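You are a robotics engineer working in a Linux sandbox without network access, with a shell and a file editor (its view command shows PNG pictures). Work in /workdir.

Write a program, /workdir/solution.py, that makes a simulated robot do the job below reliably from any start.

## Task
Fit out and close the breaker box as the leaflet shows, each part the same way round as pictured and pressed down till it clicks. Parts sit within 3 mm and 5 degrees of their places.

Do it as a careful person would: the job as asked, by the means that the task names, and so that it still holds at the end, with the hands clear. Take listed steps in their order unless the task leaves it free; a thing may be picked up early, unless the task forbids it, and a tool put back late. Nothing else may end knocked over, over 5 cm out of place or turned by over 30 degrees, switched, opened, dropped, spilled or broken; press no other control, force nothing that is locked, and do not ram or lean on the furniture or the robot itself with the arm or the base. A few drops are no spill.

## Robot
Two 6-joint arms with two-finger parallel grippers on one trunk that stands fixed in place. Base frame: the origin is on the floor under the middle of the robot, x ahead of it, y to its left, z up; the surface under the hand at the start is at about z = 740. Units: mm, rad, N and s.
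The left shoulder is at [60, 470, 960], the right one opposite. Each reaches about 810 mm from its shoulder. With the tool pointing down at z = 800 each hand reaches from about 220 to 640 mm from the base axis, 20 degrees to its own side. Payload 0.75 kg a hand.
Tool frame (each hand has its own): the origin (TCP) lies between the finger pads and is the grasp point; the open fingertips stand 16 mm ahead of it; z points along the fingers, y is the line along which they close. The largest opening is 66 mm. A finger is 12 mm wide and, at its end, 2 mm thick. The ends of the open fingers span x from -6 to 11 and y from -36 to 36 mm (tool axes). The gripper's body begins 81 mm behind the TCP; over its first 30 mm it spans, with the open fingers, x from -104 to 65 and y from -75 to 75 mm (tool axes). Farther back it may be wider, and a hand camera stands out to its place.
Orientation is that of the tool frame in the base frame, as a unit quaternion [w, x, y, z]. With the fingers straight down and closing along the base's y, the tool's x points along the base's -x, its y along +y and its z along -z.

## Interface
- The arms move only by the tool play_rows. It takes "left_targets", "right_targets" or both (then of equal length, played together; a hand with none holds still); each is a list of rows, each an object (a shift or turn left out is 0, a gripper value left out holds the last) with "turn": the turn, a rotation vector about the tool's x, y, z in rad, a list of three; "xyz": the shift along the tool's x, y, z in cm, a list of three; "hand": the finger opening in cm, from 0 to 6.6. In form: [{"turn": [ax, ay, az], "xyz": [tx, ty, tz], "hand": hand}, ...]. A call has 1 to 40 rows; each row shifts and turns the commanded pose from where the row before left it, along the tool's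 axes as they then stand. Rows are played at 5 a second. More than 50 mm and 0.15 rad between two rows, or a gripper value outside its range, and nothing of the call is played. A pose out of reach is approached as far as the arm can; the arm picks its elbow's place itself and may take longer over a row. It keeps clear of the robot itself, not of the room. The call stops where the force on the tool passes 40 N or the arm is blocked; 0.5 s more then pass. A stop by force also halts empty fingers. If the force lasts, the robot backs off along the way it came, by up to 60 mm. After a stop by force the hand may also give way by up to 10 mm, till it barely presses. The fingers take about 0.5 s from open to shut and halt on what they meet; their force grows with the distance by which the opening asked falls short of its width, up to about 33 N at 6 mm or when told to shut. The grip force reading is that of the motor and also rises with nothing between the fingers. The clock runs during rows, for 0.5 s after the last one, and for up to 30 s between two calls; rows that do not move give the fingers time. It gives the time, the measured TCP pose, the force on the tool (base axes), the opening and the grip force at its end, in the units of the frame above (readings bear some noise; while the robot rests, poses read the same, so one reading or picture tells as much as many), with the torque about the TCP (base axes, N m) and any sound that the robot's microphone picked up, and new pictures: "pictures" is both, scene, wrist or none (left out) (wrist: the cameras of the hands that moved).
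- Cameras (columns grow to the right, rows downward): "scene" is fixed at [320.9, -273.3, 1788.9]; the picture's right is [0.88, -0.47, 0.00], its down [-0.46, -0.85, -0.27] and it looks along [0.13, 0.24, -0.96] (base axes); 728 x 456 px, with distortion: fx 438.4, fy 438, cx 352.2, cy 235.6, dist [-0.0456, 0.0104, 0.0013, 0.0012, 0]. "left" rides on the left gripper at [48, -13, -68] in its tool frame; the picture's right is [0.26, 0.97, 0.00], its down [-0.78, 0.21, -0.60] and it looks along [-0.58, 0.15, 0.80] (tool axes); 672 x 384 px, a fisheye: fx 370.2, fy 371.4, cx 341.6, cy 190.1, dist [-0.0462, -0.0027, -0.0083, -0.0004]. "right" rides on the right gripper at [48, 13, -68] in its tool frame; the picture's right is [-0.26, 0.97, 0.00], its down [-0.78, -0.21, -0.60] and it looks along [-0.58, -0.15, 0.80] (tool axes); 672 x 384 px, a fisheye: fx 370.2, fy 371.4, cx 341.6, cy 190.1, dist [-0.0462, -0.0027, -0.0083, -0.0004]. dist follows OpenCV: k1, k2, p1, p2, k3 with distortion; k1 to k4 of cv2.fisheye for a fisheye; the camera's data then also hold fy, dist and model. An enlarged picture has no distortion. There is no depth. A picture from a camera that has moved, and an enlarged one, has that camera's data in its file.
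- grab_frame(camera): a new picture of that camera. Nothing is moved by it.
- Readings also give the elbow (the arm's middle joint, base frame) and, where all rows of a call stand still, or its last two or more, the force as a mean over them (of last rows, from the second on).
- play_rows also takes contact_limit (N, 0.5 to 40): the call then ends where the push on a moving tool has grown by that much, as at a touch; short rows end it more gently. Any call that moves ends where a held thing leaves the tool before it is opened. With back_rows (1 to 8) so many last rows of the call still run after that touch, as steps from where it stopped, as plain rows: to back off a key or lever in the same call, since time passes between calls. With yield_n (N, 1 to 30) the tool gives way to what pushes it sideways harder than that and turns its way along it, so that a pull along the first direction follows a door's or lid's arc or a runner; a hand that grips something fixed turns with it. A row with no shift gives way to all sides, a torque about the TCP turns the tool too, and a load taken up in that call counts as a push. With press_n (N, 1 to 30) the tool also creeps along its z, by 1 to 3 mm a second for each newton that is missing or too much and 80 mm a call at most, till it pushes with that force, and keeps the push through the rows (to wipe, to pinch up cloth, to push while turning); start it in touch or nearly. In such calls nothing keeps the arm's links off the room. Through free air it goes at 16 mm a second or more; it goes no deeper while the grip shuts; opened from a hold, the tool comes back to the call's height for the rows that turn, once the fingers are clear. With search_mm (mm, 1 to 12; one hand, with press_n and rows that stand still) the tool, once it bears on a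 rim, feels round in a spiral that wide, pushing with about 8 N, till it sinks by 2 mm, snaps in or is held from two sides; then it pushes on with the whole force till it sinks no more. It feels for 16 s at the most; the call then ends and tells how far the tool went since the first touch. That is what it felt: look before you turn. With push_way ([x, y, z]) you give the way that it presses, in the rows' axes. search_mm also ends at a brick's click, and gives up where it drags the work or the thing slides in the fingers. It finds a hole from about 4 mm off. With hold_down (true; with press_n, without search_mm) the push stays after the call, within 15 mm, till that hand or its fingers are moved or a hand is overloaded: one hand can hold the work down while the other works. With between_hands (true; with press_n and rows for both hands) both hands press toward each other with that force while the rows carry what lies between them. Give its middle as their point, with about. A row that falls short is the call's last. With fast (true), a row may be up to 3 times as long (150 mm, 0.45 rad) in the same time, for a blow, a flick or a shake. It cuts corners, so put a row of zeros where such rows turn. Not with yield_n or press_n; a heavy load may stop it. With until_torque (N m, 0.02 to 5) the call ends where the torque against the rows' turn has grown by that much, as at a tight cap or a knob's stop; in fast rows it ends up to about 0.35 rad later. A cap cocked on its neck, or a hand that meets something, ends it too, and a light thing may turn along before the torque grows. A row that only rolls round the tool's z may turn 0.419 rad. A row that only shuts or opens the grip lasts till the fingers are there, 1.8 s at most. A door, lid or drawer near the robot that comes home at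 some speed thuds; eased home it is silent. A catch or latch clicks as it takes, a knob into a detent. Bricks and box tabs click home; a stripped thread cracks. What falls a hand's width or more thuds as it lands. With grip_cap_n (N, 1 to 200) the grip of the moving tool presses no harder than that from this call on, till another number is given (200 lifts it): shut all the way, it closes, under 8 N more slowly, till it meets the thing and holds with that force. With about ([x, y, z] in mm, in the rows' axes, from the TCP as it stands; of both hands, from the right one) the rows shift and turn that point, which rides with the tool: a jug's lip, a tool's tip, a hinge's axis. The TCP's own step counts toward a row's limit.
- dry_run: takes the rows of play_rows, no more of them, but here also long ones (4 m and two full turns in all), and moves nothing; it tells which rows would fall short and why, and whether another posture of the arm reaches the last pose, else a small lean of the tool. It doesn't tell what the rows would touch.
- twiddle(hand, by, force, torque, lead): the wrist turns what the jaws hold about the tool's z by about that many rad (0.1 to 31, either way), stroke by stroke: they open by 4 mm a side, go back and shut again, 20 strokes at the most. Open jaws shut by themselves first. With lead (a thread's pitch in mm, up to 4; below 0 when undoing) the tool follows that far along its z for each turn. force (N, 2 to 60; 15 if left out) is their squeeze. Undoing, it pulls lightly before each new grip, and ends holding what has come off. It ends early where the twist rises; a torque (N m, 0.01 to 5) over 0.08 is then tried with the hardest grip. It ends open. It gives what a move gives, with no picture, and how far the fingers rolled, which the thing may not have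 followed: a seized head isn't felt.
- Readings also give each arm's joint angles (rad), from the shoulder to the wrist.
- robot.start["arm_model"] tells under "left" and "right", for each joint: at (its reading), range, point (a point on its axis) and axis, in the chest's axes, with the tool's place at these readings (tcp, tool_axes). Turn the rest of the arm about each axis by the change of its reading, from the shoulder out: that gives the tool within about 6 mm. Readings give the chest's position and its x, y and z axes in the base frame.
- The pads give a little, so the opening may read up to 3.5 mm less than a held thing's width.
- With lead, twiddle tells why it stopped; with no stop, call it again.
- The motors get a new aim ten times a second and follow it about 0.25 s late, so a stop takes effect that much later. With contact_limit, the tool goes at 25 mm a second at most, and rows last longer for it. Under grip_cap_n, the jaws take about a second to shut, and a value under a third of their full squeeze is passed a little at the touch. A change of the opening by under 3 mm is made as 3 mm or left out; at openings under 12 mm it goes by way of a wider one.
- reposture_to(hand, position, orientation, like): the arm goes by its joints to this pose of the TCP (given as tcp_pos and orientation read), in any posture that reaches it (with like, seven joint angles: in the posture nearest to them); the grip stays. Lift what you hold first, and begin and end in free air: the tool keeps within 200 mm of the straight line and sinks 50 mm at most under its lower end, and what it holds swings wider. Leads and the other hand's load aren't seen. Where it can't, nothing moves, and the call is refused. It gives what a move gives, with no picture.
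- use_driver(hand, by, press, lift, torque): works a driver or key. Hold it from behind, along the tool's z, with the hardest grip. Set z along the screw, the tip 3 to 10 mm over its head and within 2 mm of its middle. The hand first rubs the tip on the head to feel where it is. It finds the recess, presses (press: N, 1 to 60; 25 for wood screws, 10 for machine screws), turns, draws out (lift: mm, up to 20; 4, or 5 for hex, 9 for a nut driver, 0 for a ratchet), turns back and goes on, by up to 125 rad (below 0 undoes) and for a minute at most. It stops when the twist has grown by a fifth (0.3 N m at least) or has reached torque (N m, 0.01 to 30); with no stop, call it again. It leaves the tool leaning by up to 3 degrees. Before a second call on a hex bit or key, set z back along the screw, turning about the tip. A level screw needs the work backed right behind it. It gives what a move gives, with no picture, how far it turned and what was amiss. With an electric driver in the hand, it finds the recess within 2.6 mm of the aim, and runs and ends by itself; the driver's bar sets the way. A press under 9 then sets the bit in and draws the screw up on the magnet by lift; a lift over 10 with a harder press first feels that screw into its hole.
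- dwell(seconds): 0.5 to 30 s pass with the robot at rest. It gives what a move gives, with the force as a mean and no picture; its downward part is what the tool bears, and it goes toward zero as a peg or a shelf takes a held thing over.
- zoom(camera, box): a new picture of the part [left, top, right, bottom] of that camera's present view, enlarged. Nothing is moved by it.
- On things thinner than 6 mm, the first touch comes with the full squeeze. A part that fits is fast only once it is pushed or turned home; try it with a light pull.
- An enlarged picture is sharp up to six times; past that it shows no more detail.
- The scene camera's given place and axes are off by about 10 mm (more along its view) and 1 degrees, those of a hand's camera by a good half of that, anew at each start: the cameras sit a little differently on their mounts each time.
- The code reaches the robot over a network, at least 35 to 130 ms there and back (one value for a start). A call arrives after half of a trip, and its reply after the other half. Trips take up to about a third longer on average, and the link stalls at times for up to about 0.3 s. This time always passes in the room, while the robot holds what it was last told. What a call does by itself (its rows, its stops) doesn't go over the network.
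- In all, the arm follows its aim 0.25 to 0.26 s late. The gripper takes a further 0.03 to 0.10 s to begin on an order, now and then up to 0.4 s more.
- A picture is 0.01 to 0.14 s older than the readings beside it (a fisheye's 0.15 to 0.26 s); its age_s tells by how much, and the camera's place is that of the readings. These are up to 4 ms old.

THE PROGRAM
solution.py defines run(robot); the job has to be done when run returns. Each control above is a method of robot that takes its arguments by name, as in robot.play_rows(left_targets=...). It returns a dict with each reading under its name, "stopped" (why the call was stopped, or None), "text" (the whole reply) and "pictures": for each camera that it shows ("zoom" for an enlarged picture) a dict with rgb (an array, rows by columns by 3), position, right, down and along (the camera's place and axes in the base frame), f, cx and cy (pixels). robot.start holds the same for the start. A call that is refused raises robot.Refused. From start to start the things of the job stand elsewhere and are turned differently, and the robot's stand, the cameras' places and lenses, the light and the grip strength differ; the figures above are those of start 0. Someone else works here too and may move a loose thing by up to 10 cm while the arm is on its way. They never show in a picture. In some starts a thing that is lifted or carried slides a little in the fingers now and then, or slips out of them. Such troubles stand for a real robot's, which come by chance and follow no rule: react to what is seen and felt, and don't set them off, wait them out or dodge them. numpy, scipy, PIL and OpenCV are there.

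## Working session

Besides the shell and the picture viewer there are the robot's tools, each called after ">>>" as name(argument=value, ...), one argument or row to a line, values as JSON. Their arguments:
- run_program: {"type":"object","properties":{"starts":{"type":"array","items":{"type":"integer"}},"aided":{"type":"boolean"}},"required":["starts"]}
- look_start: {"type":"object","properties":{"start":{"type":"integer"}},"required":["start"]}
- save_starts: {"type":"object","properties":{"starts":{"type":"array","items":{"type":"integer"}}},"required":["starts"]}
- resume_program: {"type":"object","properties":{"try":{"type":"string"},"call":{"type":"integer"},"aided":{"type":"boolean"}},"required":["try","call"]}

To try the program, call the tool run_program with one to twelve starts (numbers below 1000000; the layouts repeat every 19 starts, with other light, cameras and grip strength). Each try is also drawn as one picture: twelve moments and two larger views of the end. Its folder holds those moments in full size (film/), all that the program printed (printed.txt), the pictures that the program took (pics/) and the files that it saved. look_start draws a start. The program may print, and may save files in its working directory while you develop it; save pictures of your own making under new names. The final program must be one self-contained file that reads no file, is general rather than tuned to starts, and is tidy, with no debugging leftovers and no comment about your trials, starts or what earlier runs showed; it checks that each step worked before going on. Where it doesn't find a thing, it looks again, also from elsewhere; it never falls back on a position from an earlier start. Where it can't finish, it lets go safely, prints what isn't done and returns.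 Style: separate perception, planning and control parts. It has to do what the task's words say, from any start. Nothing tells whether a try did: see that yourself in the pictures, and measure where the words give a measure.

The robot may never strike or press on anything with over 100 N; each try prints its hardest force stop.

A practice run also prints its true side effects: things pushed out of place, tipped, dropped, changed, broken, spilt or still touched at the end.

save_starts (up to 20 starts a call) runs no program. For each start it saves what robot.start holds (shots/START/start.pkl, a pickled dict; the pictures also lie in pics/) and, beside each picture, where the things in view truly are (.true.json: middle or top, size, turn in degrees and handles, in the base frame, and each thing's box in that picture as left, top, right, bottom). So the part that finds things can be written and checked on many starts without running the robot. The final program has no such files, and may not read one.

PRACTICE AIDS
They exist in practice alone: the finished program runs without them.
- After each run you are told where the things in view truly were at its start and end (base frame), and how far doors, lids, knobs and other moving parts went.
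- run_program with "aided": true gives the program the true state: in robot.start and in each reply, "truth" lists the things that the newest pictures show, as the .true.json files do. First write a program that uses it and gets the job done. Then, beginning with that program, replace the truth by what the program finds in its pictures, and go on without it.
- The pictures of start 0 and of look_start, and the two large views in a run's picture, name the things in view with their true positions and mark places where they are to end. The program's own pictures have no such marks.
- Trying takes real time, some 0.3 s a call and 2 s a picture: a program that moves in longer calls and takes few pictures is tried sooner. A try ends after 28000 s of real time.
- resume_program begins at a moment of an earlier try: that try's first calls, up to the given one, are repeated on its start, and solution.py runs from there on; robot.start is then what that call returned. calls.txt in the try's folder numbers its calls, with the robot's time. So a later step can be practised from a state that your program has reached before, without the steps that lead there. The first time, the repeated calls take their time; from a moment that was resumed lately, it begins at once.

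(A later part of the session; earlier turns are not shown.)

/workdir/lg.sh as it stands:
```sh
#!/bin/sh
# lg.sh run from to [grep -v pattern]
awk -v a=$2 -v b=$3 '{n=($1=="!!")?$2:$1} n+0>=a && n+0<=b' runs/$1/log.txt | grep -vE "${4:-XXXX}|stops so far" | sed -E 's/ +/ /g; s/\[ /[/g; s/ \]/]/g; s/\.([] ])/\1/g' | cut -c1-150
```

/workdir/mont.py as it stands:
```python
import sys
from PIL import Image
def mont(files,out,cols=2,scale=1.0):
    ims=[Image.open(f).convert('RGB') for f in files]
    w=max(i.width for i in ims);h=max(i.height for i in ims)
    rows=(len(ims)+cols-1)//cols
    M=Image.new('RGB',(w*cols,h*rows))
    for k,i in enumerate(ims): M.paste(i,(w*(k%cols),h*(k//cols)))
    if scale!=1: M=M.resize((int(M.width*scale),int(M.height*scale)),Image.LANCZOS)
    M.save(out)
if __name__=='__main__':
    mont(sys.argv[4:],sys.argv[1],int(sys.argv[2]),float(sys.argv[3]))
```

```bash
cd /workdir && for s in 85 54 69; do echo "#### $s"; grep -E "=====|SETBACK|dragged|!!.*(stop|pop)" runs/024_start$s/log.txt | sed -E 's/ +/ /g' | cut -c1-170 | head -48; done
```

```text
#### 85
61 ===== t=89 real=112 cpu=25 mem=264 cable entry
152 SETBACK the cable entry does not click
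289 ===== t=437 real=435 cpu=45 mem=264 cable entry
380 SETBACK the cable entry does not click
516 ===== t=771 real=735 cpu=61 mem=264 neutral bar
544 dragged <base [-17. 1. 23.] t3/3 err [ 0.5 -0.1 -0.3] dy0> v544
637 ===== t=982 real=923 cpu=68 mem=264 earth bar
699 ===== t=1077 real=1013 cpu=73 mem=264 main switch
794 ===== t=1221 real=1151 cpu=80 mem=264 safety switch
880 SETBACK there is no hold on the safety switch
931 ===== t=1487 real=1367 cpu=92 mem=264 orange breaker
973 ===== t=1547 real=1430 cpu=95 mem=264 black breaker
1079 SETBACK the black breaker does not click
 !! 1187 ['stopped in row 2 (left hand): the force on the tool passed its limit at 42 N (the readings are from after the stop); the commanded pose is now the measured one
 !! 1207 ['stopped in row 2 (left hand): the force on the tool passed its limit at 40 N (the readings are from after the stop); the commanded pose is now the measured one
1209 SETBACK the black breaker does not click
1284 SETBACK the black breaker is not where it was
1361 SETBACK the fingers did not take hold as planned
1500 SETBACK the fingers did not take hold as planned
1549 SETBACK the fingers were held up
1590 SETBACK the black breaker is not where it was
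1717 SETBACK the black breaker is not where it was
1763 SETBACK the fingers did not take hold as planned
1810 SETBACK the fingers did not take hold as planned
1810 ===== t=2300 real=2440 cpu=284 mem=264 nest
1818 SETBACK the black breaker is not where it was
1854 SETBACK the black breaker is not where it was
1891 SETBACK the black breaker is not where it was
1952 dragged <base [57. 0. 19.] t0> v1952
1963 SETBACK the fingers did not take hold as planned
2009 SETBACK the fingers did not take hold as planned
2047 SETBACK the black breaker is not where it was
#### 54
67 ===== t=92 real=129 cpu=27 mem=265 cable entry
129 ===== t=195 real=222 cpu=34 mem=265 cable entry
153 dragged <base [-18. 0. 23.] t3/3 err [ 0.1 0.1 -0.2] dy0> v153
239 ===== t=353 real=393 cpu=42 mem=265 neutral bar
 !! 298 ['stopped in row 4 (left hand): the held thing left the tool; the commanded pose is now the measured one'] stopped in row 4 (left hand): the held thing left the t
298 SETBACK the left arm was stopped: stopped in row 4 (left hand): the held thing left the tool; the commanded pose is now the measured one
 !! 328 ['stopped in row 2 (left hand): the force on the tool passed its limit at 40 N (the readings are from after the stop); the commanded pose is now the measured one'
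328 SETBACK the left arm was stopped: stopped in row 2 (left hand): the force on the tool passed its limit at 40 N (the readings are from after the stop); the commanded p
 !! 333 ['stopped in row 4 (left hand): the force on the tool passed its limit at 40 N (the readings are from after the stop); the commanded pose is now the measured one'
333 SETBACK the left arm was stopped: stopped in row 4 (left hand): the force on the tool passed its limit at 40 N (the readings are from after the stop); the commanded p
 !! 338 ['stopped in row 2 (left hand): the force on the tool passed its limit at 40 N (the readings are from after the stop); the commanded pose is now the measured one'
338 SETBACK the left arm was stopped: stopped in row 2 (left hand): the force on the tool passed its limit at 40 N (the readings are from after the stop); the commanded p
 !! 340 ['stopped in row 2 (left hand): the force on the tool passed its limit at 40 N (the readings are from after the stop); the commanded pose is now the measured one'
340 SETBACK the left arm was stopped: stopped in row 2 (left hand): the force on the tool passed its limit at 40 N (the readings are from after the stop); the commanded p
 !! 342 ['stopped in row 2 (left hand): the force on the tool passed its limit at 40 N (the readings are from after the stop); the commanded pose is now the measured one'
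342 SETBACK the left arm was stopped: stopped in row 2 (left hand): the force on the tool passed its limit at 40 N (the readings are from after the stop); the commanded p
 !! 344 ['stopped in row 2 (left hand): the force on the tool passed its limit at 40 N (the readings are from after the stop); the commanded pose is now the measured one'
344 SETBACK the left arm was stopped: stopped in row 2 (left hand): the force on the tool passed its limit at 40 N (the readings are from after the stop); the commanded p
 !! 346 ['stopped in row 2 (left hand): the force on the tool passed its limit at 40 N (the readings are from after the stop); the commanded pose is now the measured one'
346 SETBACK the left arm was stopped: stopped in row 2 (left hand): the force on the tool passed its limit at 40 N (the readings are from after the stop); the commanded p
 !! 348 ['stopped in row 2 (left hand): the force on the tool passed its limit at 40 N (the readings are from after the stop); the commanded pose is now the measured one'
348 SETBACK the left arm was stopped: stopped in row 2 (left hand): the force on the tool passed its limit at 40 N (the readings are from after the stop); the commanded p
 !! 350 ['stopped in row 2 (left hand): the force on the tool passed its limit at 40 N (the readings are from after the stop); the commanded pose is now the measured one'
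350 SETBACK the left arm was stopped: stopped in row 2 (left hand): the force on the tool passed its limit at 40 N (the readings are from after the stop); the commanded p
350 ===== t=510 real=551 cpu=52 mem=265 nest
 !! 352 ['stopped in row 2 (left hand): the force on the tool passed its limit at 40 N (the readings are from after the stop); the commanded pose is now the measured one'
352 SETBACK the left arm was stopped: stopped in row 2 (left hand): the force on the tool passed its limit at 40 N (the readings are from after the stop); the commanded p
 !! 354 ['stopped in row 2 (left hand): the force on the tool passed its limit at 40 N (the readings are from after the stop); the commanded pose is now the measured one'
354 SETBACK the left arm was stopped: stopped in row 2 (left hand): the force on the tool passed its limit at 40 N (the readings are from after the stop); the commanded p
 !! 356 ['stopped in row 2 (left hand): the force on the tool passed its limit at 40 N (the readings are from after the stop); the commanded pose is now the measured one'
356 SETBACK the left arm was stopped: stopped in row 2 (left hand): the force on the tool passed its limit at 40 N (the readings are from after the stop); the commanded p
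 !! 358 ['stopped in row 2 (left hand): the force on the tool passed its limit at 40 N (the readings are from after the stop); the commanded pose is now the measured one'
358 SETBACK the left arm was stopped: stopped in row 2 (left hand): the force on the tool passed its limit at 40 N (the readings are from after the stop); the commanded p
 !! 360 ['stopped in row 2 (left hand): the force on the tool passed its limit at 40 N (the readings are from after the stop); the commanded pose is now the measured one'
360 SETBACK the left arm was stopped: stopped in row 2 (left hand): the force on the tool passed its limit at 40 N (the readings are from after the stop); the commanded p
 !! 362 ['stopped in row 2 (left hand): the force on the tool passed its limit at 40 N (the readings are from after the stop); the commanded pose is now the measured one'
362 SETBACK the left arm was stopped: stopped in row 2 (left hand): the force on the tool passed its limit at 40 N (the readings are from after the stop); the commanded p
 !! 367 ['stopped in row 2 (left hand): the force on the tool passed its limit at 40 N (the readings are from after the stop); the commanded pose is now the measured one'
367 SETBACK the left arm was stopped: stopped in row 2 (left hand): the force on the tool passed its limit at 40 N (the readings are from after the stop); the commanded p
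 !! 369 ['stopped in row 2 (left hand): the force on the tool passed its limit at 40 N (the readings are from after the stop); the commanded pose is now the measured one'
369 SETBACK the left arm was stopped: stopped in row 2 (left hand): the force on the tool passed its limit at 40 N (the readings are from after the stop); the commanded p
 !! 371 ['stopped in row 2 (left hand): the force on the tool passed its limit at 40 N (the readings are from after the stop); the commanded pose is now the measured one'
371 SETBACK the left arm was stopped: stopped in row 2 (left hand): the force on the tool passed its limit at 40 N (the readings are from after the stop); the commanded p
 !! 373 ['stopped in row 2 (left hand): the force on the tool passed its limit at 40 N (the readings are from after the stop); the commanded pose is now the measured one'
373 SETBACK the left arm was stopped: stopped in row 2 (left hand): the force on the tool passed its limit at 40 N (the readings are from after the stop); the commanded p
#### 69
68 ===== t=88 real=120 cpu=26 mem=263 cable entry
154 SETBACK the cable entry does not click
284 ===== t=402 real=420 cpu=44 mem=263 cable entry
347 ===== t=484 real=504 cpu=49 mem=263 neutral bar
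456 dragged <base [-53. 1. 25.] t3/3 err [-0.3 -1. -0.3] dy0> v456
491 ===== t=715 real=691 cpu=60 mem=263 earth bar
516 dragged <base [-16. 0. 23.] t3/3 err [-0.1 0. -0.2] dy0> v516
547 ===== t=804 real=771 cpu=62 mem=263 main switch
562 SETBACK the main switch had to be pushed free
641 ===== t=944 real=896 cpu=69 mem=263 safety switch
773 ===== t=1125 real=1077 cpu=77 mem=263 orange breaker
835 ===== t=1212 real=1173 cpu=82 mem=263 black breaker
923 ===== t=1347 real=1302 cpu=90 mem=263 black breaker
1018 ===== t=1509 real=1448 cpu=97 mem=263 green breaker
1107 ===== t=1664 real=1588 cpu=103 mem=263 green breaker
1200 ===== t=1825 real=1735 cpu=110 mem=263 busbar
 !! 1228 ['heard: snap, pop'] None
1232 ===== t=1874 real=1784 cpu=112 mem=263 cover
1279 ===== t=1932 real=1845 cpu=116 mem=263 blanking plate
1309 ===== t=1971 real=1885 cpu=117 mem=263 blanking plate
1397 SETBACK the blanking plate does not click
1427 SETBACK the fingers did not take hold as planned
1466 SETBACK the fingers did not take hold as planned
1496 SETBACK the fingers did not take hold as planned
1524 SETBACK the blanking plate had to be pushed free
1551 SETBACK the fingers did not take hold as planned
1583 SETBACK the fingers did not take hold as planned
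1619 SETBACK the fingers did not take hold as planned
1724 SETBACK no blanking plate is to be seen
1823 SETBACK no blanking plate is to be seen
1823 ===== t=2580 real=2476 cpu=221 mem=263 nest
1847 dragged <base [56. 1. 19.] t0> v1847
```

```bash
cd /workdir && ./lg.sh 024_start54 239 330 "  fit|lower|stray"; ls runs/024_start54 runs/024_start54/film | head -80 | tr '\n' ' '
```

```text
239 ===== t=353 real=393 cpu=42 mem=265 neutral bar
243 travel right [2.6 -1.9 0.5] reach 538.00
245 glance right 0.45 344 [-0.2 -0.3 -0.4] base [-18.3 -0.1 3.8] [0.1 2.7 0.5]
245 lying <neutral [-60 -205 16] t0/0 err [-0 0.2 0.6] dy0> v245 right 12.00 6.14
250 at grasp [-0 -0 -0.5] [-4 -2.8 4.7]
251 gripped 12.00 11.00 [0.1 -0.3 -0.6]
254 glance right 0.31 84 [0.1 -0.1 -0.3] base [-18.2 -0.2 3.8] [0.1 2.7 0.5]
254 held 0.39 0.40 0.35 0.32 0.48 0.54
254 carrying <neutral [-60 -204 45] t1/1 err [0.2 0.1 1.1] dy0> v254
254 shift in hand [0.5 -0.1 0.1 -0.2 -1.1 -0.1]
254 put False [-127.5 -102 0] [0 0 1]
256 travel right [-0.2 -0.8 -0.9] reach 521.12
258 glance right 0.38 474 [0.3 0.5 0.7] base [-18 -0.5 3.8] [0.1 2.7 0.7]
258 held 0.39 0.39 0.20 0.46 0.71 3.25
258 carrying <neutral [-127 -102 27] t0/1 err [0.6 -0.3 -0.1] dy-0> v258
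258 lined up [0.1 -0.2 -0.1]
269 travel right [-0 -0.5 2.1] reach 373.38
272 travel left [0.2 -1 -0.7] reach 521.09
274 glance left 0.41 618 [-0.2 -0.4 0.2] base [-18.6 -1 3.8] [0.1 2.7 0.8]
274 lying <neutral [-128 -103 15] t0/0 err [0.3 -1.1 0.1] dy-0> v274 left 52.00 2.90
277 at grasp [-0 -0.9 0.5] [-1.4 1.9 4]
278 gripped 52.00 50.90 [0.1 -0.5 0.4]
281 glance left 0.39 552 [-0.1 -0.2 0] base [-19 -1.1 3.7] [0.1 2.6 0.9]
281 held 0.38 0.40 0.25 1.35 1.96 1.97
281 carrying <neutral [-129 -105 46] t1/1 err [0.3 -0.7 0] dy-1> v281
281 shift in hand [1.1 0 0.6 -0.4 0.9 0.4]
281 put True [39.2 48.3 4.1] [-0 0 1]
283 travel left [1.5 2.2 -0.9] reach 571.34
286 glance left 0.38 794 [0.3 -0.3 0.6] base [-18.4 -1.2 3.7] [0 2.6 0.8]
286 held 0.45 0.46 0.30 1.52 1.64 1.36
286 carrying <neutral [39 47 33] t4/3 err [0.9 -0.8 -0.1] dy-1> v286
288 lined up [-0.1 0.3 -1.3]
294 press 10.00 [0.5 0.1 1.2] [13.9 -10.4 8.6] 50.90
 !! 295 ['heard: snap'] None
295 press 14.00 [-0.7 -0.2 -0.5] [10.5 -7.2 13] 50.90
 !! 298 ['stopped in row 4 (left hand): the held thing left the tool; the commanded pose is now the measured one'] stopped in row 4 (left hand): the h
298 SETBACK the left arm was stopped: stopped in row 4 (left hand): the held thing left the tool; the commanded pose is now the measured one
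304 travel left [-0.5 -0.3 1.3] reach 371.69
313 survey v313 <cover [70 -280 30] t0/0 err [-0 -0.1 0] dy-0> <main sw [147 311 18] t90/90 err [-0.6 -0.4 -0.3]> <safety [147 223 18] t90/90 err [-0.
317 travel left [-0.4 -0.4 -2.9] reach 571.97
319 glance left 0.36 871 [-0.1 0.3 -0.6] base [-19.1 -0.8 3.7] [0 2.6 0.9]
319 lying <neutral [36 48 20] t10/3 err [-2.1 -0.7 0.8] dy-1> v319 left 52.00 3.45
323 at grasp [-0.9 0.4 -0.6] [-10.2 8.7 3.7]
324 gripped 52.00 50.90 [0.1 0.5 -0.3]
327 glance left 0.22 753 [-0.1 -0.9 1.3] base [-19.1 -0.5 3.6] [0.1 2.7 0.9]
327 held 0.39 0.39 0.11 0.96 1.72 5.46
327 carrying <neutral [30 49 25] t9/3 err [-2.5 -1.6 1.6] dy-0> v327
327 shift in hand [-0.5 -0.1 -0.4 -0.1 2.7 -0]
327 put True [39 47.6 4.1] [-0 0 1]
 !! 328 ['stopped in row 2 (left hand): the force on the tool passed its limit at 40 N (the readings are from after the stop); the commanded pose is n
328 SETBACK the left arm was stopped: stopped in row 2 (left hand): the force on the tool passed its limit at 40 N (the readings are from after the st
runs/024_start54: calls.txt film film.png job129.pkl job239.pkl job350.pkl job67.pkl joints.txt log.txt pics printed.txt s0039.pkl s0072.pkl s0080.pkl s0084.pkl s0099.pkl s0108.pkl s0113.pkl s0153.pkl s0161.pkl s0168.pkl s0172.pkl s0183.pkl s0192.pkl s0197.pkl s0210.pkl s0218.pkl s0223.pkl s0245.pkl s0254.pkl s0258.pkl s0274.pkl s0281.pkl s0286.pkl s0313.pkl s0319.pkl s0327.pkl s0332.pkl s0337.pkl s0366.pkl solution.py v0039.jpg v0072.jpg v0080.jpg v0084.jpg v0099.jpg v0108.jpg v0113.jpg v0153.jpg v0161.jpg v0168.jpg v0172.jpg v0183.jpg v0192.jpg v0197.jpg v0210.jpg v0218.jpg v0223.jpg v0245.jpg v0254.jpg v0258.jpg v0274.jpg v0281.jpg v0286.jpg v0313.jpg v0319.jpg v0327.jpg v0332.jpg v0337.jpg v0366.jpg  runs/024_start54/film: 00_0s.png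 01_22s.png 02_49s.png 03_87s.png 04_121s.png 05_162s.png 06_196s.png 
```

```bash
cd /workdir && sed -n '292,302p' runs/024_start54/calls.txt | cut -c1-260; grep -E "^(29[4-9]|32[3-9]|33[0-9]) " runs/024_start54/joints.txt | awk '{print $1,$2,$3,$4,$5,$6,"F",$31,$32,$33}'; grep -h "left the tool" runs/02[34]_*/log.txt runs/019_*/log.txt | cut -c1-100; grep -l "left the tool" runs/0[12][0-9]_*/log.txt
```

```text
292 436.5 s play_rows
293 437.4 s play_rows
294 438.4 s play_rows
295 439.4 s play_rows
296 440.3 s play_rows
297 441.9 s play_rows
298 443.7 s play_rows
299 444.6 s play_rows
300 446.2 s play_rows
301 447.3 s play_rows
302 456.1 s play_rows
294 1 press 1 1 1 F 13.9000 -10.4000 8.6000
295 1 press 1 1 1 F 10.5000 -7.2000 13.0000
296 1 press 1 0 1 F 13.2000 -11.3000 -2.3000
297 1 let_go 1 3 1 F 6.1500 -4.7500 -0.9000
298 1 glide 4 0 0 F 0.7000 -1.6000 0.1000
299 1 free_hands 1 0 0 F 8.2000 -7.1000 -5.7000
323 1 lower 1 0 0 F -10.2000 8.7000 3.7000
324 1 close_on 1 3 0 F -16.9700 13.6600 4.1600
325 1 glide 6 0 1 F 18.6000 -13.5000 -17.4000
326 1 pick 1 0 1 F 18.5600 -14.9000 -18.4200
328 1 glide 3 0 1 F -17.6000 14.9000 0.4000
329 1 free_hands 1 0 1 F -10.0000 9.2000 -6.0000
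330 1 glide 2 0 1 F 17.7000 -13.5000 -14.8000
331 1 free_hands 1 0 1 F 17.6200 -13.7200 -15.8100
333 1 swing 31 1 1 F 2.9000 -0.6000 -1.4000
334 1 free_hands 1 0 1 F 17.1000 -14.4000 -9.8000
335 1 glide 2 0 1 F 16.6000 -13.4000 -17.3000
336 1 free_hands 1 0 1 F 20.2000 -15.3400 -17.3200
338 1 swing 30 1 1 F -1.2000 0.9000 -0.6000
339 1 free_hands 1 0 1 F -2.0000 0.8000 -8.5000
   !! 298 ['stopped in row 4 (left hand): the held thing left the tool; the commanded pose is now th
298 SETBACK the left arm was stopped: stopped in row 4 (left hand): the held thing left the tool; th
   !! 848 ['stopped in row 5 (right hand): the held thing left the tool; the commanded pose is now t
848 SETBACK the right arm was stopped: stopped in row 5 (right hand): the held thing left the tool; 
   !! 290 ['stopped in row 4 (left hand): the held thing left the tool; the commanded pose is now th
290 SETBACK the left arm was stopped: stopped in row 4 (left hand): the held thing left the tool; th
   !! 706 ['stopped in row 5 (left hand): the held thing left the tool; the commanded pose is now th
706 SETBACK the left arm was stopped: stopped in row 5 (left hand): the held thing left the tool; th
   !! 975 ['stopped in row 5 (left hand): the held thing left the tool; the commanded pose is now th
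975 SETBACK the left arm was stopped: stopped in row 5 (left hand): the held thing left the tool; th
runs/019_start40/log.txt
runs/019_start43/log.txt
runs/019_start46/log.txt
runs/024_start54/log.txt
```

```bash
cd /workdir && ./lg.sh 024_start85 931 1090 "  fit|lower|stray|held"
```

```text
931 ===== t=1487 real=1367 cpu=92 mem=264 orange breaker
935 travel right [-0.4 0.7 2.3] reach 371.66
937 travel left [0.7 -0.1 0.8] reach 423.33
939 glance left 0.47 459 [-0.1 0.1 -0.4] base [-21.1 0.5 4] [0.1 2.7 0.2]
939 lying <orange [-65 280 36] t1/0 err [0.1 -0.1 0.6] dy0> v939 left 45.00 1.37
943 at grasp [-0.1 -0.2 -0.3] [-2.6 0.2 3.9]
944 gripped 45.00 44.20 [-0.1 0.9 -0.9]
947 glance left 0.42 323 [-0.5 -0.2 0] base [-21.1 0.4 4.1] [0.1 2.7 0.2]
947 carrying <orange [-65 280 65] t1/0 err [0.2 0.4 0.1] dy-1> v947
947 shift in hand [0.7 0 -0.1 0.2 0.1 -0.5]
947 put True [-21.6 18.4 9] [-0 0 1]
949 travel left [-2.1 -0.4 -2.2] reach 567.79
952 glance left 0.50 539 [-0 -0.1 0.6] base [-21 0.5 4.1] [0.1 2.8 0.2]
952 carrying <orange [-19 14 121] t2/3 err [0.1 -0.6 -0.2] dy-1> v952
952 lined up [0.4 0.9 0.4]
956 glance left 0.39 747 [-0.5 0.2 -1.2] base [-20.8 0.8 4.1] [0.1 2.9 0.1]
956 carrying <orange [-18 19 54] t4/3 err [-0.1 -0.4 0.1] dy0> v956
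959 lined up [-0.1 0.5 1.1]
965 wiggle 0 [-1.4 -0.3 1.4] [18.3 -12.7 -3.2] 44.20
966 press 10.00 [-0.7 -0.2 0.7] [-3.1 1.5 12.6] 44.20
967 press 14.00 [-0.4 -0.9 1] [0.5 -1 15.9] 44.20
968 press 18.00 [-0.4 -0.9 1] [11.2 -7.2 19.2] 44.20
969 press 22.00 [-0.2 -0.5 0.8] [5.1 -2.9 23.2] 44.20
 !! 970 ['heard: snap'] None
970 press 26.00 [-0.2 -0.3 0.1] [13.3 -8.2 26.7] 44.20
973 ===== t=1547 real=1430 cpu=95 mem=264 black breaker
977 travel left [0 0.1 1] reach 430.91
979 glance left 0.42 658 [-0.2 -0.4 -0.3] base [-21.1 1.2 4.2] [0.1 2.9 -0]
979 lying <black b [-65 230 36] t1/0 err [0.2 -0.4 0.5] dy0> v979 left 45.00 2.11
984 at grasp [-0 0.4 -0.4] [1.3 -0.4 -0.4]
985 gripped 45.00 44.20 [0.3 0.6 0.1]
988 glance left 0.42 493 [0.5 -0.1 0.9] base [-21.2 1.2 4.2] [0.2 2.9 -0]
988 carrying <black b [-64 229 66] t0/0 err [0.6 -1 -0.3] dy-0> v988
988 shift in hand [0.2 -0 -0.6 0.4 -0.1 -0.3]
988 put True [-20.6 0.8 9.1] [-0.1 0 1]
990 travel left [0.2 0.4 -3.1] reach 578.60
992 glance left 0.50 590 [-0.2 0.4 0.2] base [-20.9 0.7 4.2] [0.2 3.1 -0.3]
992 carrying <black b [-19 -3 117] t3/3 err [-0 -0.8 -0] dy0> v992
993 lined up [-0.6 -0 -1.1]
997 glance left 0.38 826 [-0.3 0 -0.4] base [-20.7 0.9 4.2] [0.2 3.1 -0]
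997 carrying <black b [-17 -1 54] t3/3 err [0.1 -0.6 0.3] dy-0> v997
998 lined up [0.4 0.4 -0.2]
1002 wiggle 0 [-1.9 -1.1 4.9] [17.6 -13.1 -1.9] 44.20
1003 wiggle 1.50 [-2 -1.1 6] [16.3 -11.6 -0.8] 44.20
1004 wiggle 2.50 [-2.5 0.5 5] [7.4 -5.1 0.6] 44.20
1005 wiggle 3.50 [-2.1 0.3 5.1] [15.5 -10.1 1.1] 44.20
1006 wiggle 1.50 [-2.1 0.2 5.4] [16.3 -11.3 3.4] 44.20
1007 wiggle 3 [-2.7 1.5 4.9] [15.6 -11.2 3.6] 44.20
1011 glance left 0.30 793 [-0.2 -0.1 0.1] base [-19.8 0.7 4.3] [0.2 3 0.2]
1011 carrying <black b [-18 1 57] t3/3 err [-0.1 0.2 -0.2] dy-0> v1011
1016 lined up [-0.1 -0.2 -1.2]
1021 wiggle 0 [-0.1 -0.3 4.7] [20.2 -14.2 -2.4] 44.20
1022 wiggle 1.50 [-2.4 -1.4 2.3] [18.4 -13.2 -1.5] 44.20
1023 press 10.00 [-2.4 -2 3.3] [-11.1 7.2 15] 44.20
1024 press 14.00 [-3.1 -1.5 3] [-7.8 3.9 16.9] 44.20
1025 press 18.00 [-3.2 -1.6 3.1] [-7.5 4.6 20.2] 44.20
1026 press 22.00 [-2.8 -1.5 3.4] [0.1 -1.2 23.9] 44.20
1027 press 26.00 [-3.1 -1.2 2.7] [8.6 -7.4 26.1] 44.20
1028 press 30.00 [-2.9 -0.9 2.5] [5.4 -5.2 31.3] 44.20
1034 wiggle 0 [-3.2 -3.9 2.7] [-11.3 4.7 7.1] 44.20
1035 press 10.00 [-3.4 -2.6 2.7] [10.9 -8.7 13.1] 44.20
1036 press 14.00 [-3.8 -2.4 2.6] [3.5 -3.9 15.6] 44.20
1037 press 18.00 [-3.8 -2.4 2.6] [4.4 -4.8 19.1] 44.20
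1038 press 22.00 [-3.8 -2.4 2.6] [9.3 -7.9 22.9] 44.20
1039 press 26.00 [-3.6 -2.5 3.2] [7.1 -5.8 27.3] 44.20
1040 press 30.00 [-3.6 -2.5 3.2] [11.5 -8.6 30.4] 44.20
1047 wiggle 0 [-4.2 -4.5 3.6] [-8.8 3.2 8.4] 44.20
1048 wiggle 1.50 [-3.2 -1.1 3.3] [11.5 -9.3 -2.7] 44.20
1049 wiggle 2.50 [-2.7 -0.3 2] [17.6 -13 -2] 44.20
1050 press 10.00 [-2.6 2 0.8] [-13.5 11.3 14.4] 44.20
1051 press 14.00 [-2.8 1.6 1.6] [-3.3 2.9 18.5] 44.20
1052 press 18.00 [-2.9 1.3 1.5] [-9.4 5.8 19.4] 44.20
1053 press 22.00 [-2.9 1.5 1.4] [6.2 -3.3 23.9] 44.20
1054 press 26.00 [-3.1 1 1.6] [-7.9 3 27.2] 44.20
1055 press 30.00 [-2.3 0.9 2.3] [1.2 -0.7 32.2] 44.20
1061 travel left [-2.6 0.9 -4.9] reach 559.20
1063 glance left 0.19 1060 [-0.2 -0.6 1.1] base [-19.4 1.2 4.2] [0.2 3 0.7]
1071 press 10.00 [-0 1.2 -0.3] [-2.9 3.2 11.8] 0.00
1072 press 13.83 [0.5 0.9 0.5] [-5.1 4.5 14.7] 0.00
1073 press 17.67 [-0.2 0.9 -0.2] [2.7 -3 16.5] 0.00
1074 press 21.50 [0.6 1.8 0.3] [-3.9 3.8 21.1] 0.00
1075 press 25.33 [0.3 2.4 0.4] [-5.1 5.2 24.5] 0.00
1076 press 29.17 [-0.3 1.8 -0.7] [9 -7.3 29.2] 0.00
1077 press 33.00 [-0.1 2.1 -0.7] [4.9 -3.3 31.9] 0.00
1079 SETBACK the black breaker does not click
1085 travel left [-1 0.4 2.7] reach 369.37
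```

```bash
cd /workdir && ls runs/024_start85/pics | sed -n '100,135p' | tr '\n' ' '; grep -n zoom runs/024_start85/calls.txt | awk '{print NR, $1}' | awk -F'[ :]' '$2>985 && $2<1130' | tr '\n' ' '; ./lg.sh 024_start85 1085 1215 "  fit|lower|stray|held|press"
```

```text
1037_zoom.png 1046_zoom.json 1046_zoom.png 1050_zoom.json 1050_zoom.png 1055_zoom.json 1055_zoom.png 1069_zoom.json 1069_zoom.png 1122_zoom.json 1122_zoom.png 1145_zoom.json 1145_zoom.png 1146_zoom.json 1146_zoom.png 1147_zoom.json 1147_zoom.png 1148_zoom.json 1148_zoom.png 1149_zoom.json 1149_zoom.png 1150_zoom.json 1150_zoom.png 1151_zoom.json 1151_zoom.png 1152_zoom.json 1152_zoom.png 1153_zoom.json 1153_zoom.png 1154_zoom.json 1154_zoom.png 1155_zoom.json 1155_zoom.png 1156_zoom.json 1156_zoom.png 1157_zoom.json 161 988:988 162 992:992 163 997:997 164 1011:1011 165 1063:1063 166 1086:1086 167 1087:1087 168 1088:1088 169 1089:1089 170 1090:1090 171 1091:1091 172 1092:1092 173 1093:1093 174 1094:1094 175 1095:1095 176 1096:1096 177 1097:1097 178 1098:1098 179 1099:1099 180 1100:1100 181 1101:1101 182 1102:1102 183 1103:1103 184 1104:1104 185 1105:1105 186 1106:1106 187 1107:1107 188 1108:1108 189 1109:1109 190 1110:1110 191 1111:1111 192 1112:1112 193 1113:1113 194 1114:1114 195 1115:1115 196 1119:1119 197 1127:1127 1085 travel left [-1 0.4 2.7] reach 369.37
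1114 survey v1114 <cover [128 -292 30] t0/0 err [-0.1 0.2 0] dy0> <green b [-65 179 35] t1/0 err [0.5 -0.5 0.4] dy0> <green b [-65 330 35] t1/0 err [0
1117 travel left [0.4 -0.2 0.2] reach 426.34
1119 glance left 0.34 625 [0 0.4 -0.1] base [-20.2 0.8 4.2] [0.2 3 0.3]
1119 lying <black b [-65 380 35] t1/0 err [0.4 -0.2 0.3] dy-0> v1119 left 45.00 4.57
1123 at grasp [0.9 0.4 1.3] [-1.2 0.3 2.6]
1124 gripped 45.00 44.20 [0.7 1.2 0.5]
1127 glance left 0.32 574 [0.1 -0.4 0.1] base [-20.6 0.7 4.2] [0.2 3 0.4]
1127 carrying <black b [-64 381 64] t1/0 err [0.4 -0.4 0.3] dy-0> v1127
1127 shift in hand [0.7 0.1 0.5 0 -0.3 -0.3]
1127 put True [-19.5 0.6 9.3] [-0.1 0 1]
1129 travel left [-2.4 -0.8 -3.5] reach 578.38
1132 glance left 0.34 559 [0.4 0.4 -0.6] base [-21.2 0.7 4.3] [0.2 3 0.3]
1132 carrying <black b [-16 -5 122] t3/3 err [0.5 -0.9 -0.6] dy-0> v1132
1133 lined up [-1.5 0.4 -0.7]
1140 glance left 0.26 831 [-0.4 -0.1 0.2] base [-20 0.6 4.4] [0.1 3 0.3]
1140 carrying <black b [-21 -4 55] t8/38 err [-0.7 11.6 -9.4]> v1140
1146 glance left 0.26 904 [0.6 0.1 0.2] base [-20.1 0.8 4.4] [0.1 2.9 -0.1]
1146 carrying <black b [-18 -2 57] t3/34 err [-0.2 12.3 -9.1]> v1146
1149 lined up [0.8 -0.1 2.5]
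1152 wiggle 0 [0.7 0.9 11.9] [-12.9 8.9 6.8] 44.20
1153 wiggle 1.50 [-0.5 2.3 10.4] [20 -14.3 -1.3] 44.20
1154 wiggle 2.50 [-0.1 3.2 9.1] [19.3 -13.5 1.5] 44.20
1155 wiggle 3.50 [2.2 4.2 8.2] [20.6 -13.8 1.3] 44.20
1156 wiggle 1.50 [0.4 6.5 5.1] [14.1 -9.3 4.1] 44.20
1159 wiggle 3 [1.9 10.5 -7] [21 -14.1 -0.7] 44.20
 !! 1187 ['stopped in row 2 (left hand): the force on the tool passed its limit at 42 N (the readings are from after the stop); the commanded pose is 
1193 travel left [-0 -0.1 -0.3] reach 571.77
1195 glance left 0.18 1056 [0.3 0.1 0.8] base [-20.1 1 4.4] [0.1 2.9 0.3]
 !! 1207 ['stopped in row 2 (left hand): the force on the tool passed its limit at 40 N (the readings are from after the stop); the commanded pose is 
1209 SETBACK the black breaker does not click
1215 travel left [-3.3 -1.5 -1.1] reach 369.56
```

```bash
cd /workdir && grep -E "^1114 survey" runs/024_start85/log.txt | tr '<' '\n' | sed -E 's/ +/ /g'; ./lg.sh 024_start85 1086 1113 | head -30; python3 mont.py tmp/m.png 2 1 runs/024_start85/pics/1122_zoom.png runs/024_start85/v1011.jpg
```

```text
1114 survey v1114 
cover [ 128. -292. 30.] t0/0 err [-0.1 0.2 0. ] dy0> 
green b [-65. 179. 35.] t1/0 err [ 0.5 -0.5 0.4] dy0> 
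green b [-65. 330. 35.] t1/0 err [ 0.4 -0. 0.3] dy0> 
black b [-64. 380. 35.] t1/0 err [ 0.5 -0.2 0.3] dy0> 
busbar [-111. -0. 15.] t1/6 err [ 2. -1.1 -0.5] dy-0> 
blankin [-122. -326. 6.] t1/0 err [ 0.1 -0.5 0.4] dy0> 
blankin [-133. -421. 4.] t14/14 err [-0.5 1.1 1.1] dy0>
1094 fit [0.9] [0.9] [1] [0.9] 0.20
1095 fit [0.9] [0.1] [1] [0.2] 0.11
1096 fit [0.9] [0.2] [0.9] [0] 0.06
1097 fit [0.9] [0.1] [0.5] [0.6] 0.04
1098 fit [0.9] [0] [0.8] [1] 0.20
1099 fit [0.9] [0.8] [1] [0.2] 0.09
1100 fit [0.9] [0] [1] [0.3] 0.12
1101 fit [0.9] [0] [0.7] [0.3] 0.04
1102 fit [0.9] [0.1] [1] [0.1] 0.15
1103 fit [0.9] [0.1] [0.5] [0.6] 0.04
1104 fit [0.9] [0] [0.8] [1] 0.19
1105 fit [0.9] [1] [1] [0.2] 0.08
1106 fit [0.9] [0] [0.9] [0] 0.05
1107 fit [0.9] [0.1] [0.6] [0.6] 0.04
1108 fit [0.9] [0] [0.8] [1] 0.19
1109 fit [0.9] [0.1] [1] [0.1] 0.08
1110 fit [0.9] [0] [1] [0.1] 0.09
1111 fit [0.9] [0] [0.6] [0.3] 0.03
1112 fit [0.9] [0.1] [1] [0.1] 0.15
1113 fit [0.9] [0.1] [0.5] [0.6] 0.03
```

View /workdir/tmp/m.png

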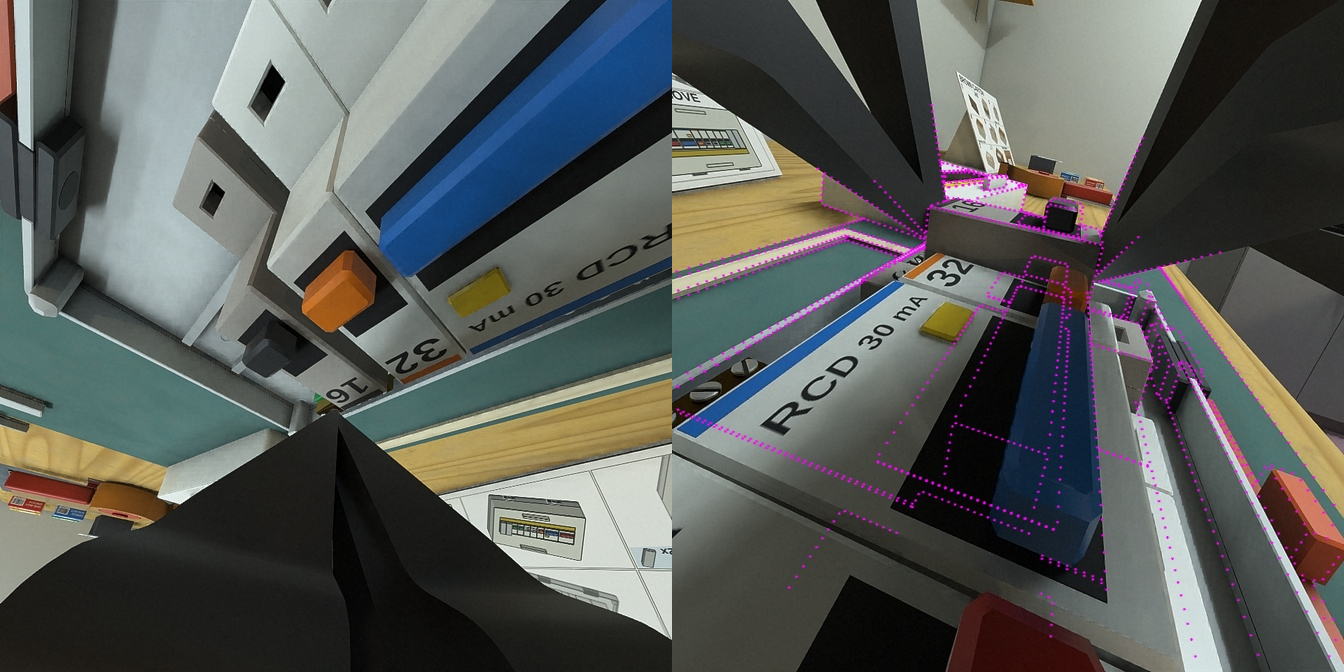

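```bash
cd /workdir && ./lg.sh 024_start85 998 1022 "  fit|stray|held|glance|carry"; grep -E "^(99[89]|100[0-7]|101[6-9]|102[0-8]) " runs/024_start85/joints.txt | awk '{printf "%s %s q:",$1,$3; for(i=25;i<=30;i++) printf " %.0f",$i*1000; printf "  aim-q:"; for(i=0;i<6;i++) printf " %.0f",($(19+i)-$(25+i))*1000; print "  F",$31+0,$32+0,$33+0}'
```

```text
998 lined up [0.4 0.4 -0.2]
999 lower 6.86 [-0.1 -0.1 5.3] [-12.7 7.8 3.1]
1000 lower 3.90 [0 -0.1 5.3] [-6.5 3.2 1.1]
1001 lower 0.95 [0.8 -1.5 6.1] [-16.9 11 6.6]
1002 wiggle 0 [-1.9 -1.1 4.9] [17.6 -13.1 -1.9] 44.20
1003 wiggle 1.50 [-2 -1.1 6] [16.3 -11.6 -0.8] 44.20
1004 wiggle 2.50 [-2.5 0.5 5] [7.4 -5.1 0.6] 44.20
1005 wiggle 3.50 [-2.1 0.3 5.1] [15.5 -10.1 1.1] 44.20
1006 wiggle 1.50 [-2.1 0.2 5.4] [16.3 -11.3 3.4] 44.20
1007 wiggle 3 [-2.7 1.5 4.9] [15.6 -11.2 3.6] 44.20
1016 lined up [-0.1 -0.2 -1.2]
1017 lower 6.10 [0.2 -1.2 8.5] [-1.1 -0.5 2.5]
1018 lower 3.40 [0.8 -0.4 5.7] [-8.3 5.5 3]
1019 lower 0.70 [0.1 -0.9 4.9] [-8.8 6.3 6.2]
1020 lower -2.00 [0.9 -1.2 4.5] [-11.2 9.8 8.6]
1021 wiggle 0 [-0.1 -0.3 4.7] [20.2 -14.2 -2.4] 44.20
1022 wiggle 1.50 [-2.4 -1.4 2.3] [18.4 -13.2 -1.5] 44.20
998 follow_freely q: 597 1002 846 679 1059 -1312  aim-q: -1 -16 -9 12 4 0  F -4 2.2 -0.3
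999 lower q: 593 1011 846 689 1059 -1312  aim-q: -2 -10 -9 5 0 0  F -12.7 7.8 3.1
1000 lower q: 593 1011 846 689 1059 -1314  aim-q: -1 -16 -9 6 0 -8  F -6.5 3.2 1.1
1001 lower q: 592 1012 845 698 1056 -1319  aim-q: 0 -0 -8 5 -5 -9  F -16.9 11 6.6
1002 work_in q: 597 990 892 703 1025 -1337  aim-q: -5 -30 2 0 2 -12  F 17.6 -13.1 -1.9
1003 work_in q: 595 991 888 707 1031 -1337  aim-q: -0 -29 7 -3 -6 -14  F 16.3 -11.6 -0.8
1004 work_in q: 595 988 895 703 1030 -1344  aim-q: -0 -25 0 -2 -3 -5  F 7.4 -5.1 0.6
1005 work_in q: 595 991 888 700 1033 -1333  aim-q: -0 -25 9 -0 -7 -18  F 15.5 -10.1 1.1
1006 work_in q: 595 988 894 703 1028 -1333  aim-q: -0 -18 6 -8 -2 -18  F 16.3 -11.3 3.4
1007 work_in q: 595 984 902 700 1025 -1332  aim-q: -0 -13 -1 -8 2 -18  F 15.6 -11.2 3.6
1016 follow_freely q: 597 993 871 691 1033 -1318  aim-q: 2 -36 -9 9 -1 -5  F -3.1 2.1 -4.8
1017 lower q: 597 993 871 688 1033 -1319  aim-q: -0 -4 -9 -2 -1 1  F -1.1 -0.5 2.5
1018 lower q: 595 998 871 691 1031 -1325  aim-q: -3 -3 -9 12 1 -9  F -8.3 5.5 3
1019 lower q: 595 1000 871 695 1031 -1325  aim-q: -0 -1 -9 8 -6 -10  F -8.8 6.3 6.2
1020 lower q: 593 1002 871 702 1028 -1325  aim-q: 2 2 -9 -1 -6 -13  F -11.2 9.8 8.6
1021 work_in q: 595 988 897 703 1012 -1337  aim-q: 2 -31 5 -4 -1 -12  F 20.2 -14.2 -2.4
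1022 work_in q: 597 997 887 703 1021 -1330  aim-q: -0 -41 15 -4 -9 -18  F 18.4 -13.2 -1.5
1023 press q: 597 1000 878 702 1028 -1325  aim-q: -6 11 14 -16 -4 -23  F -11.1 7.2 15
1024 press q: 597 1000 878 700 1030 -1316  aim-q: -7 22 10 -24 2 -26  F -7.8 3.9 16.9
1025 press q: 597 1000 878 700 1030 -1314  aim-q: -6 29 16 -36 -1 -26  F -7.5 4.6 20.2
1026 press q: 597 998 881 700 1026 -1309  aim-q: -6 39 18 -45 5 -31  F 0.1 -1.2 23.9
1027 press q: 597 998 883 700 1025 -1309  aim-q: -6 44 25 -54 9 -33  F 8.6 -7.4 26.1
1028 press q: 597 998 883 698 1025 -1309  aim-q: -6 52 33 -61 4 -32  F 5.4 -5.2 31.3
```

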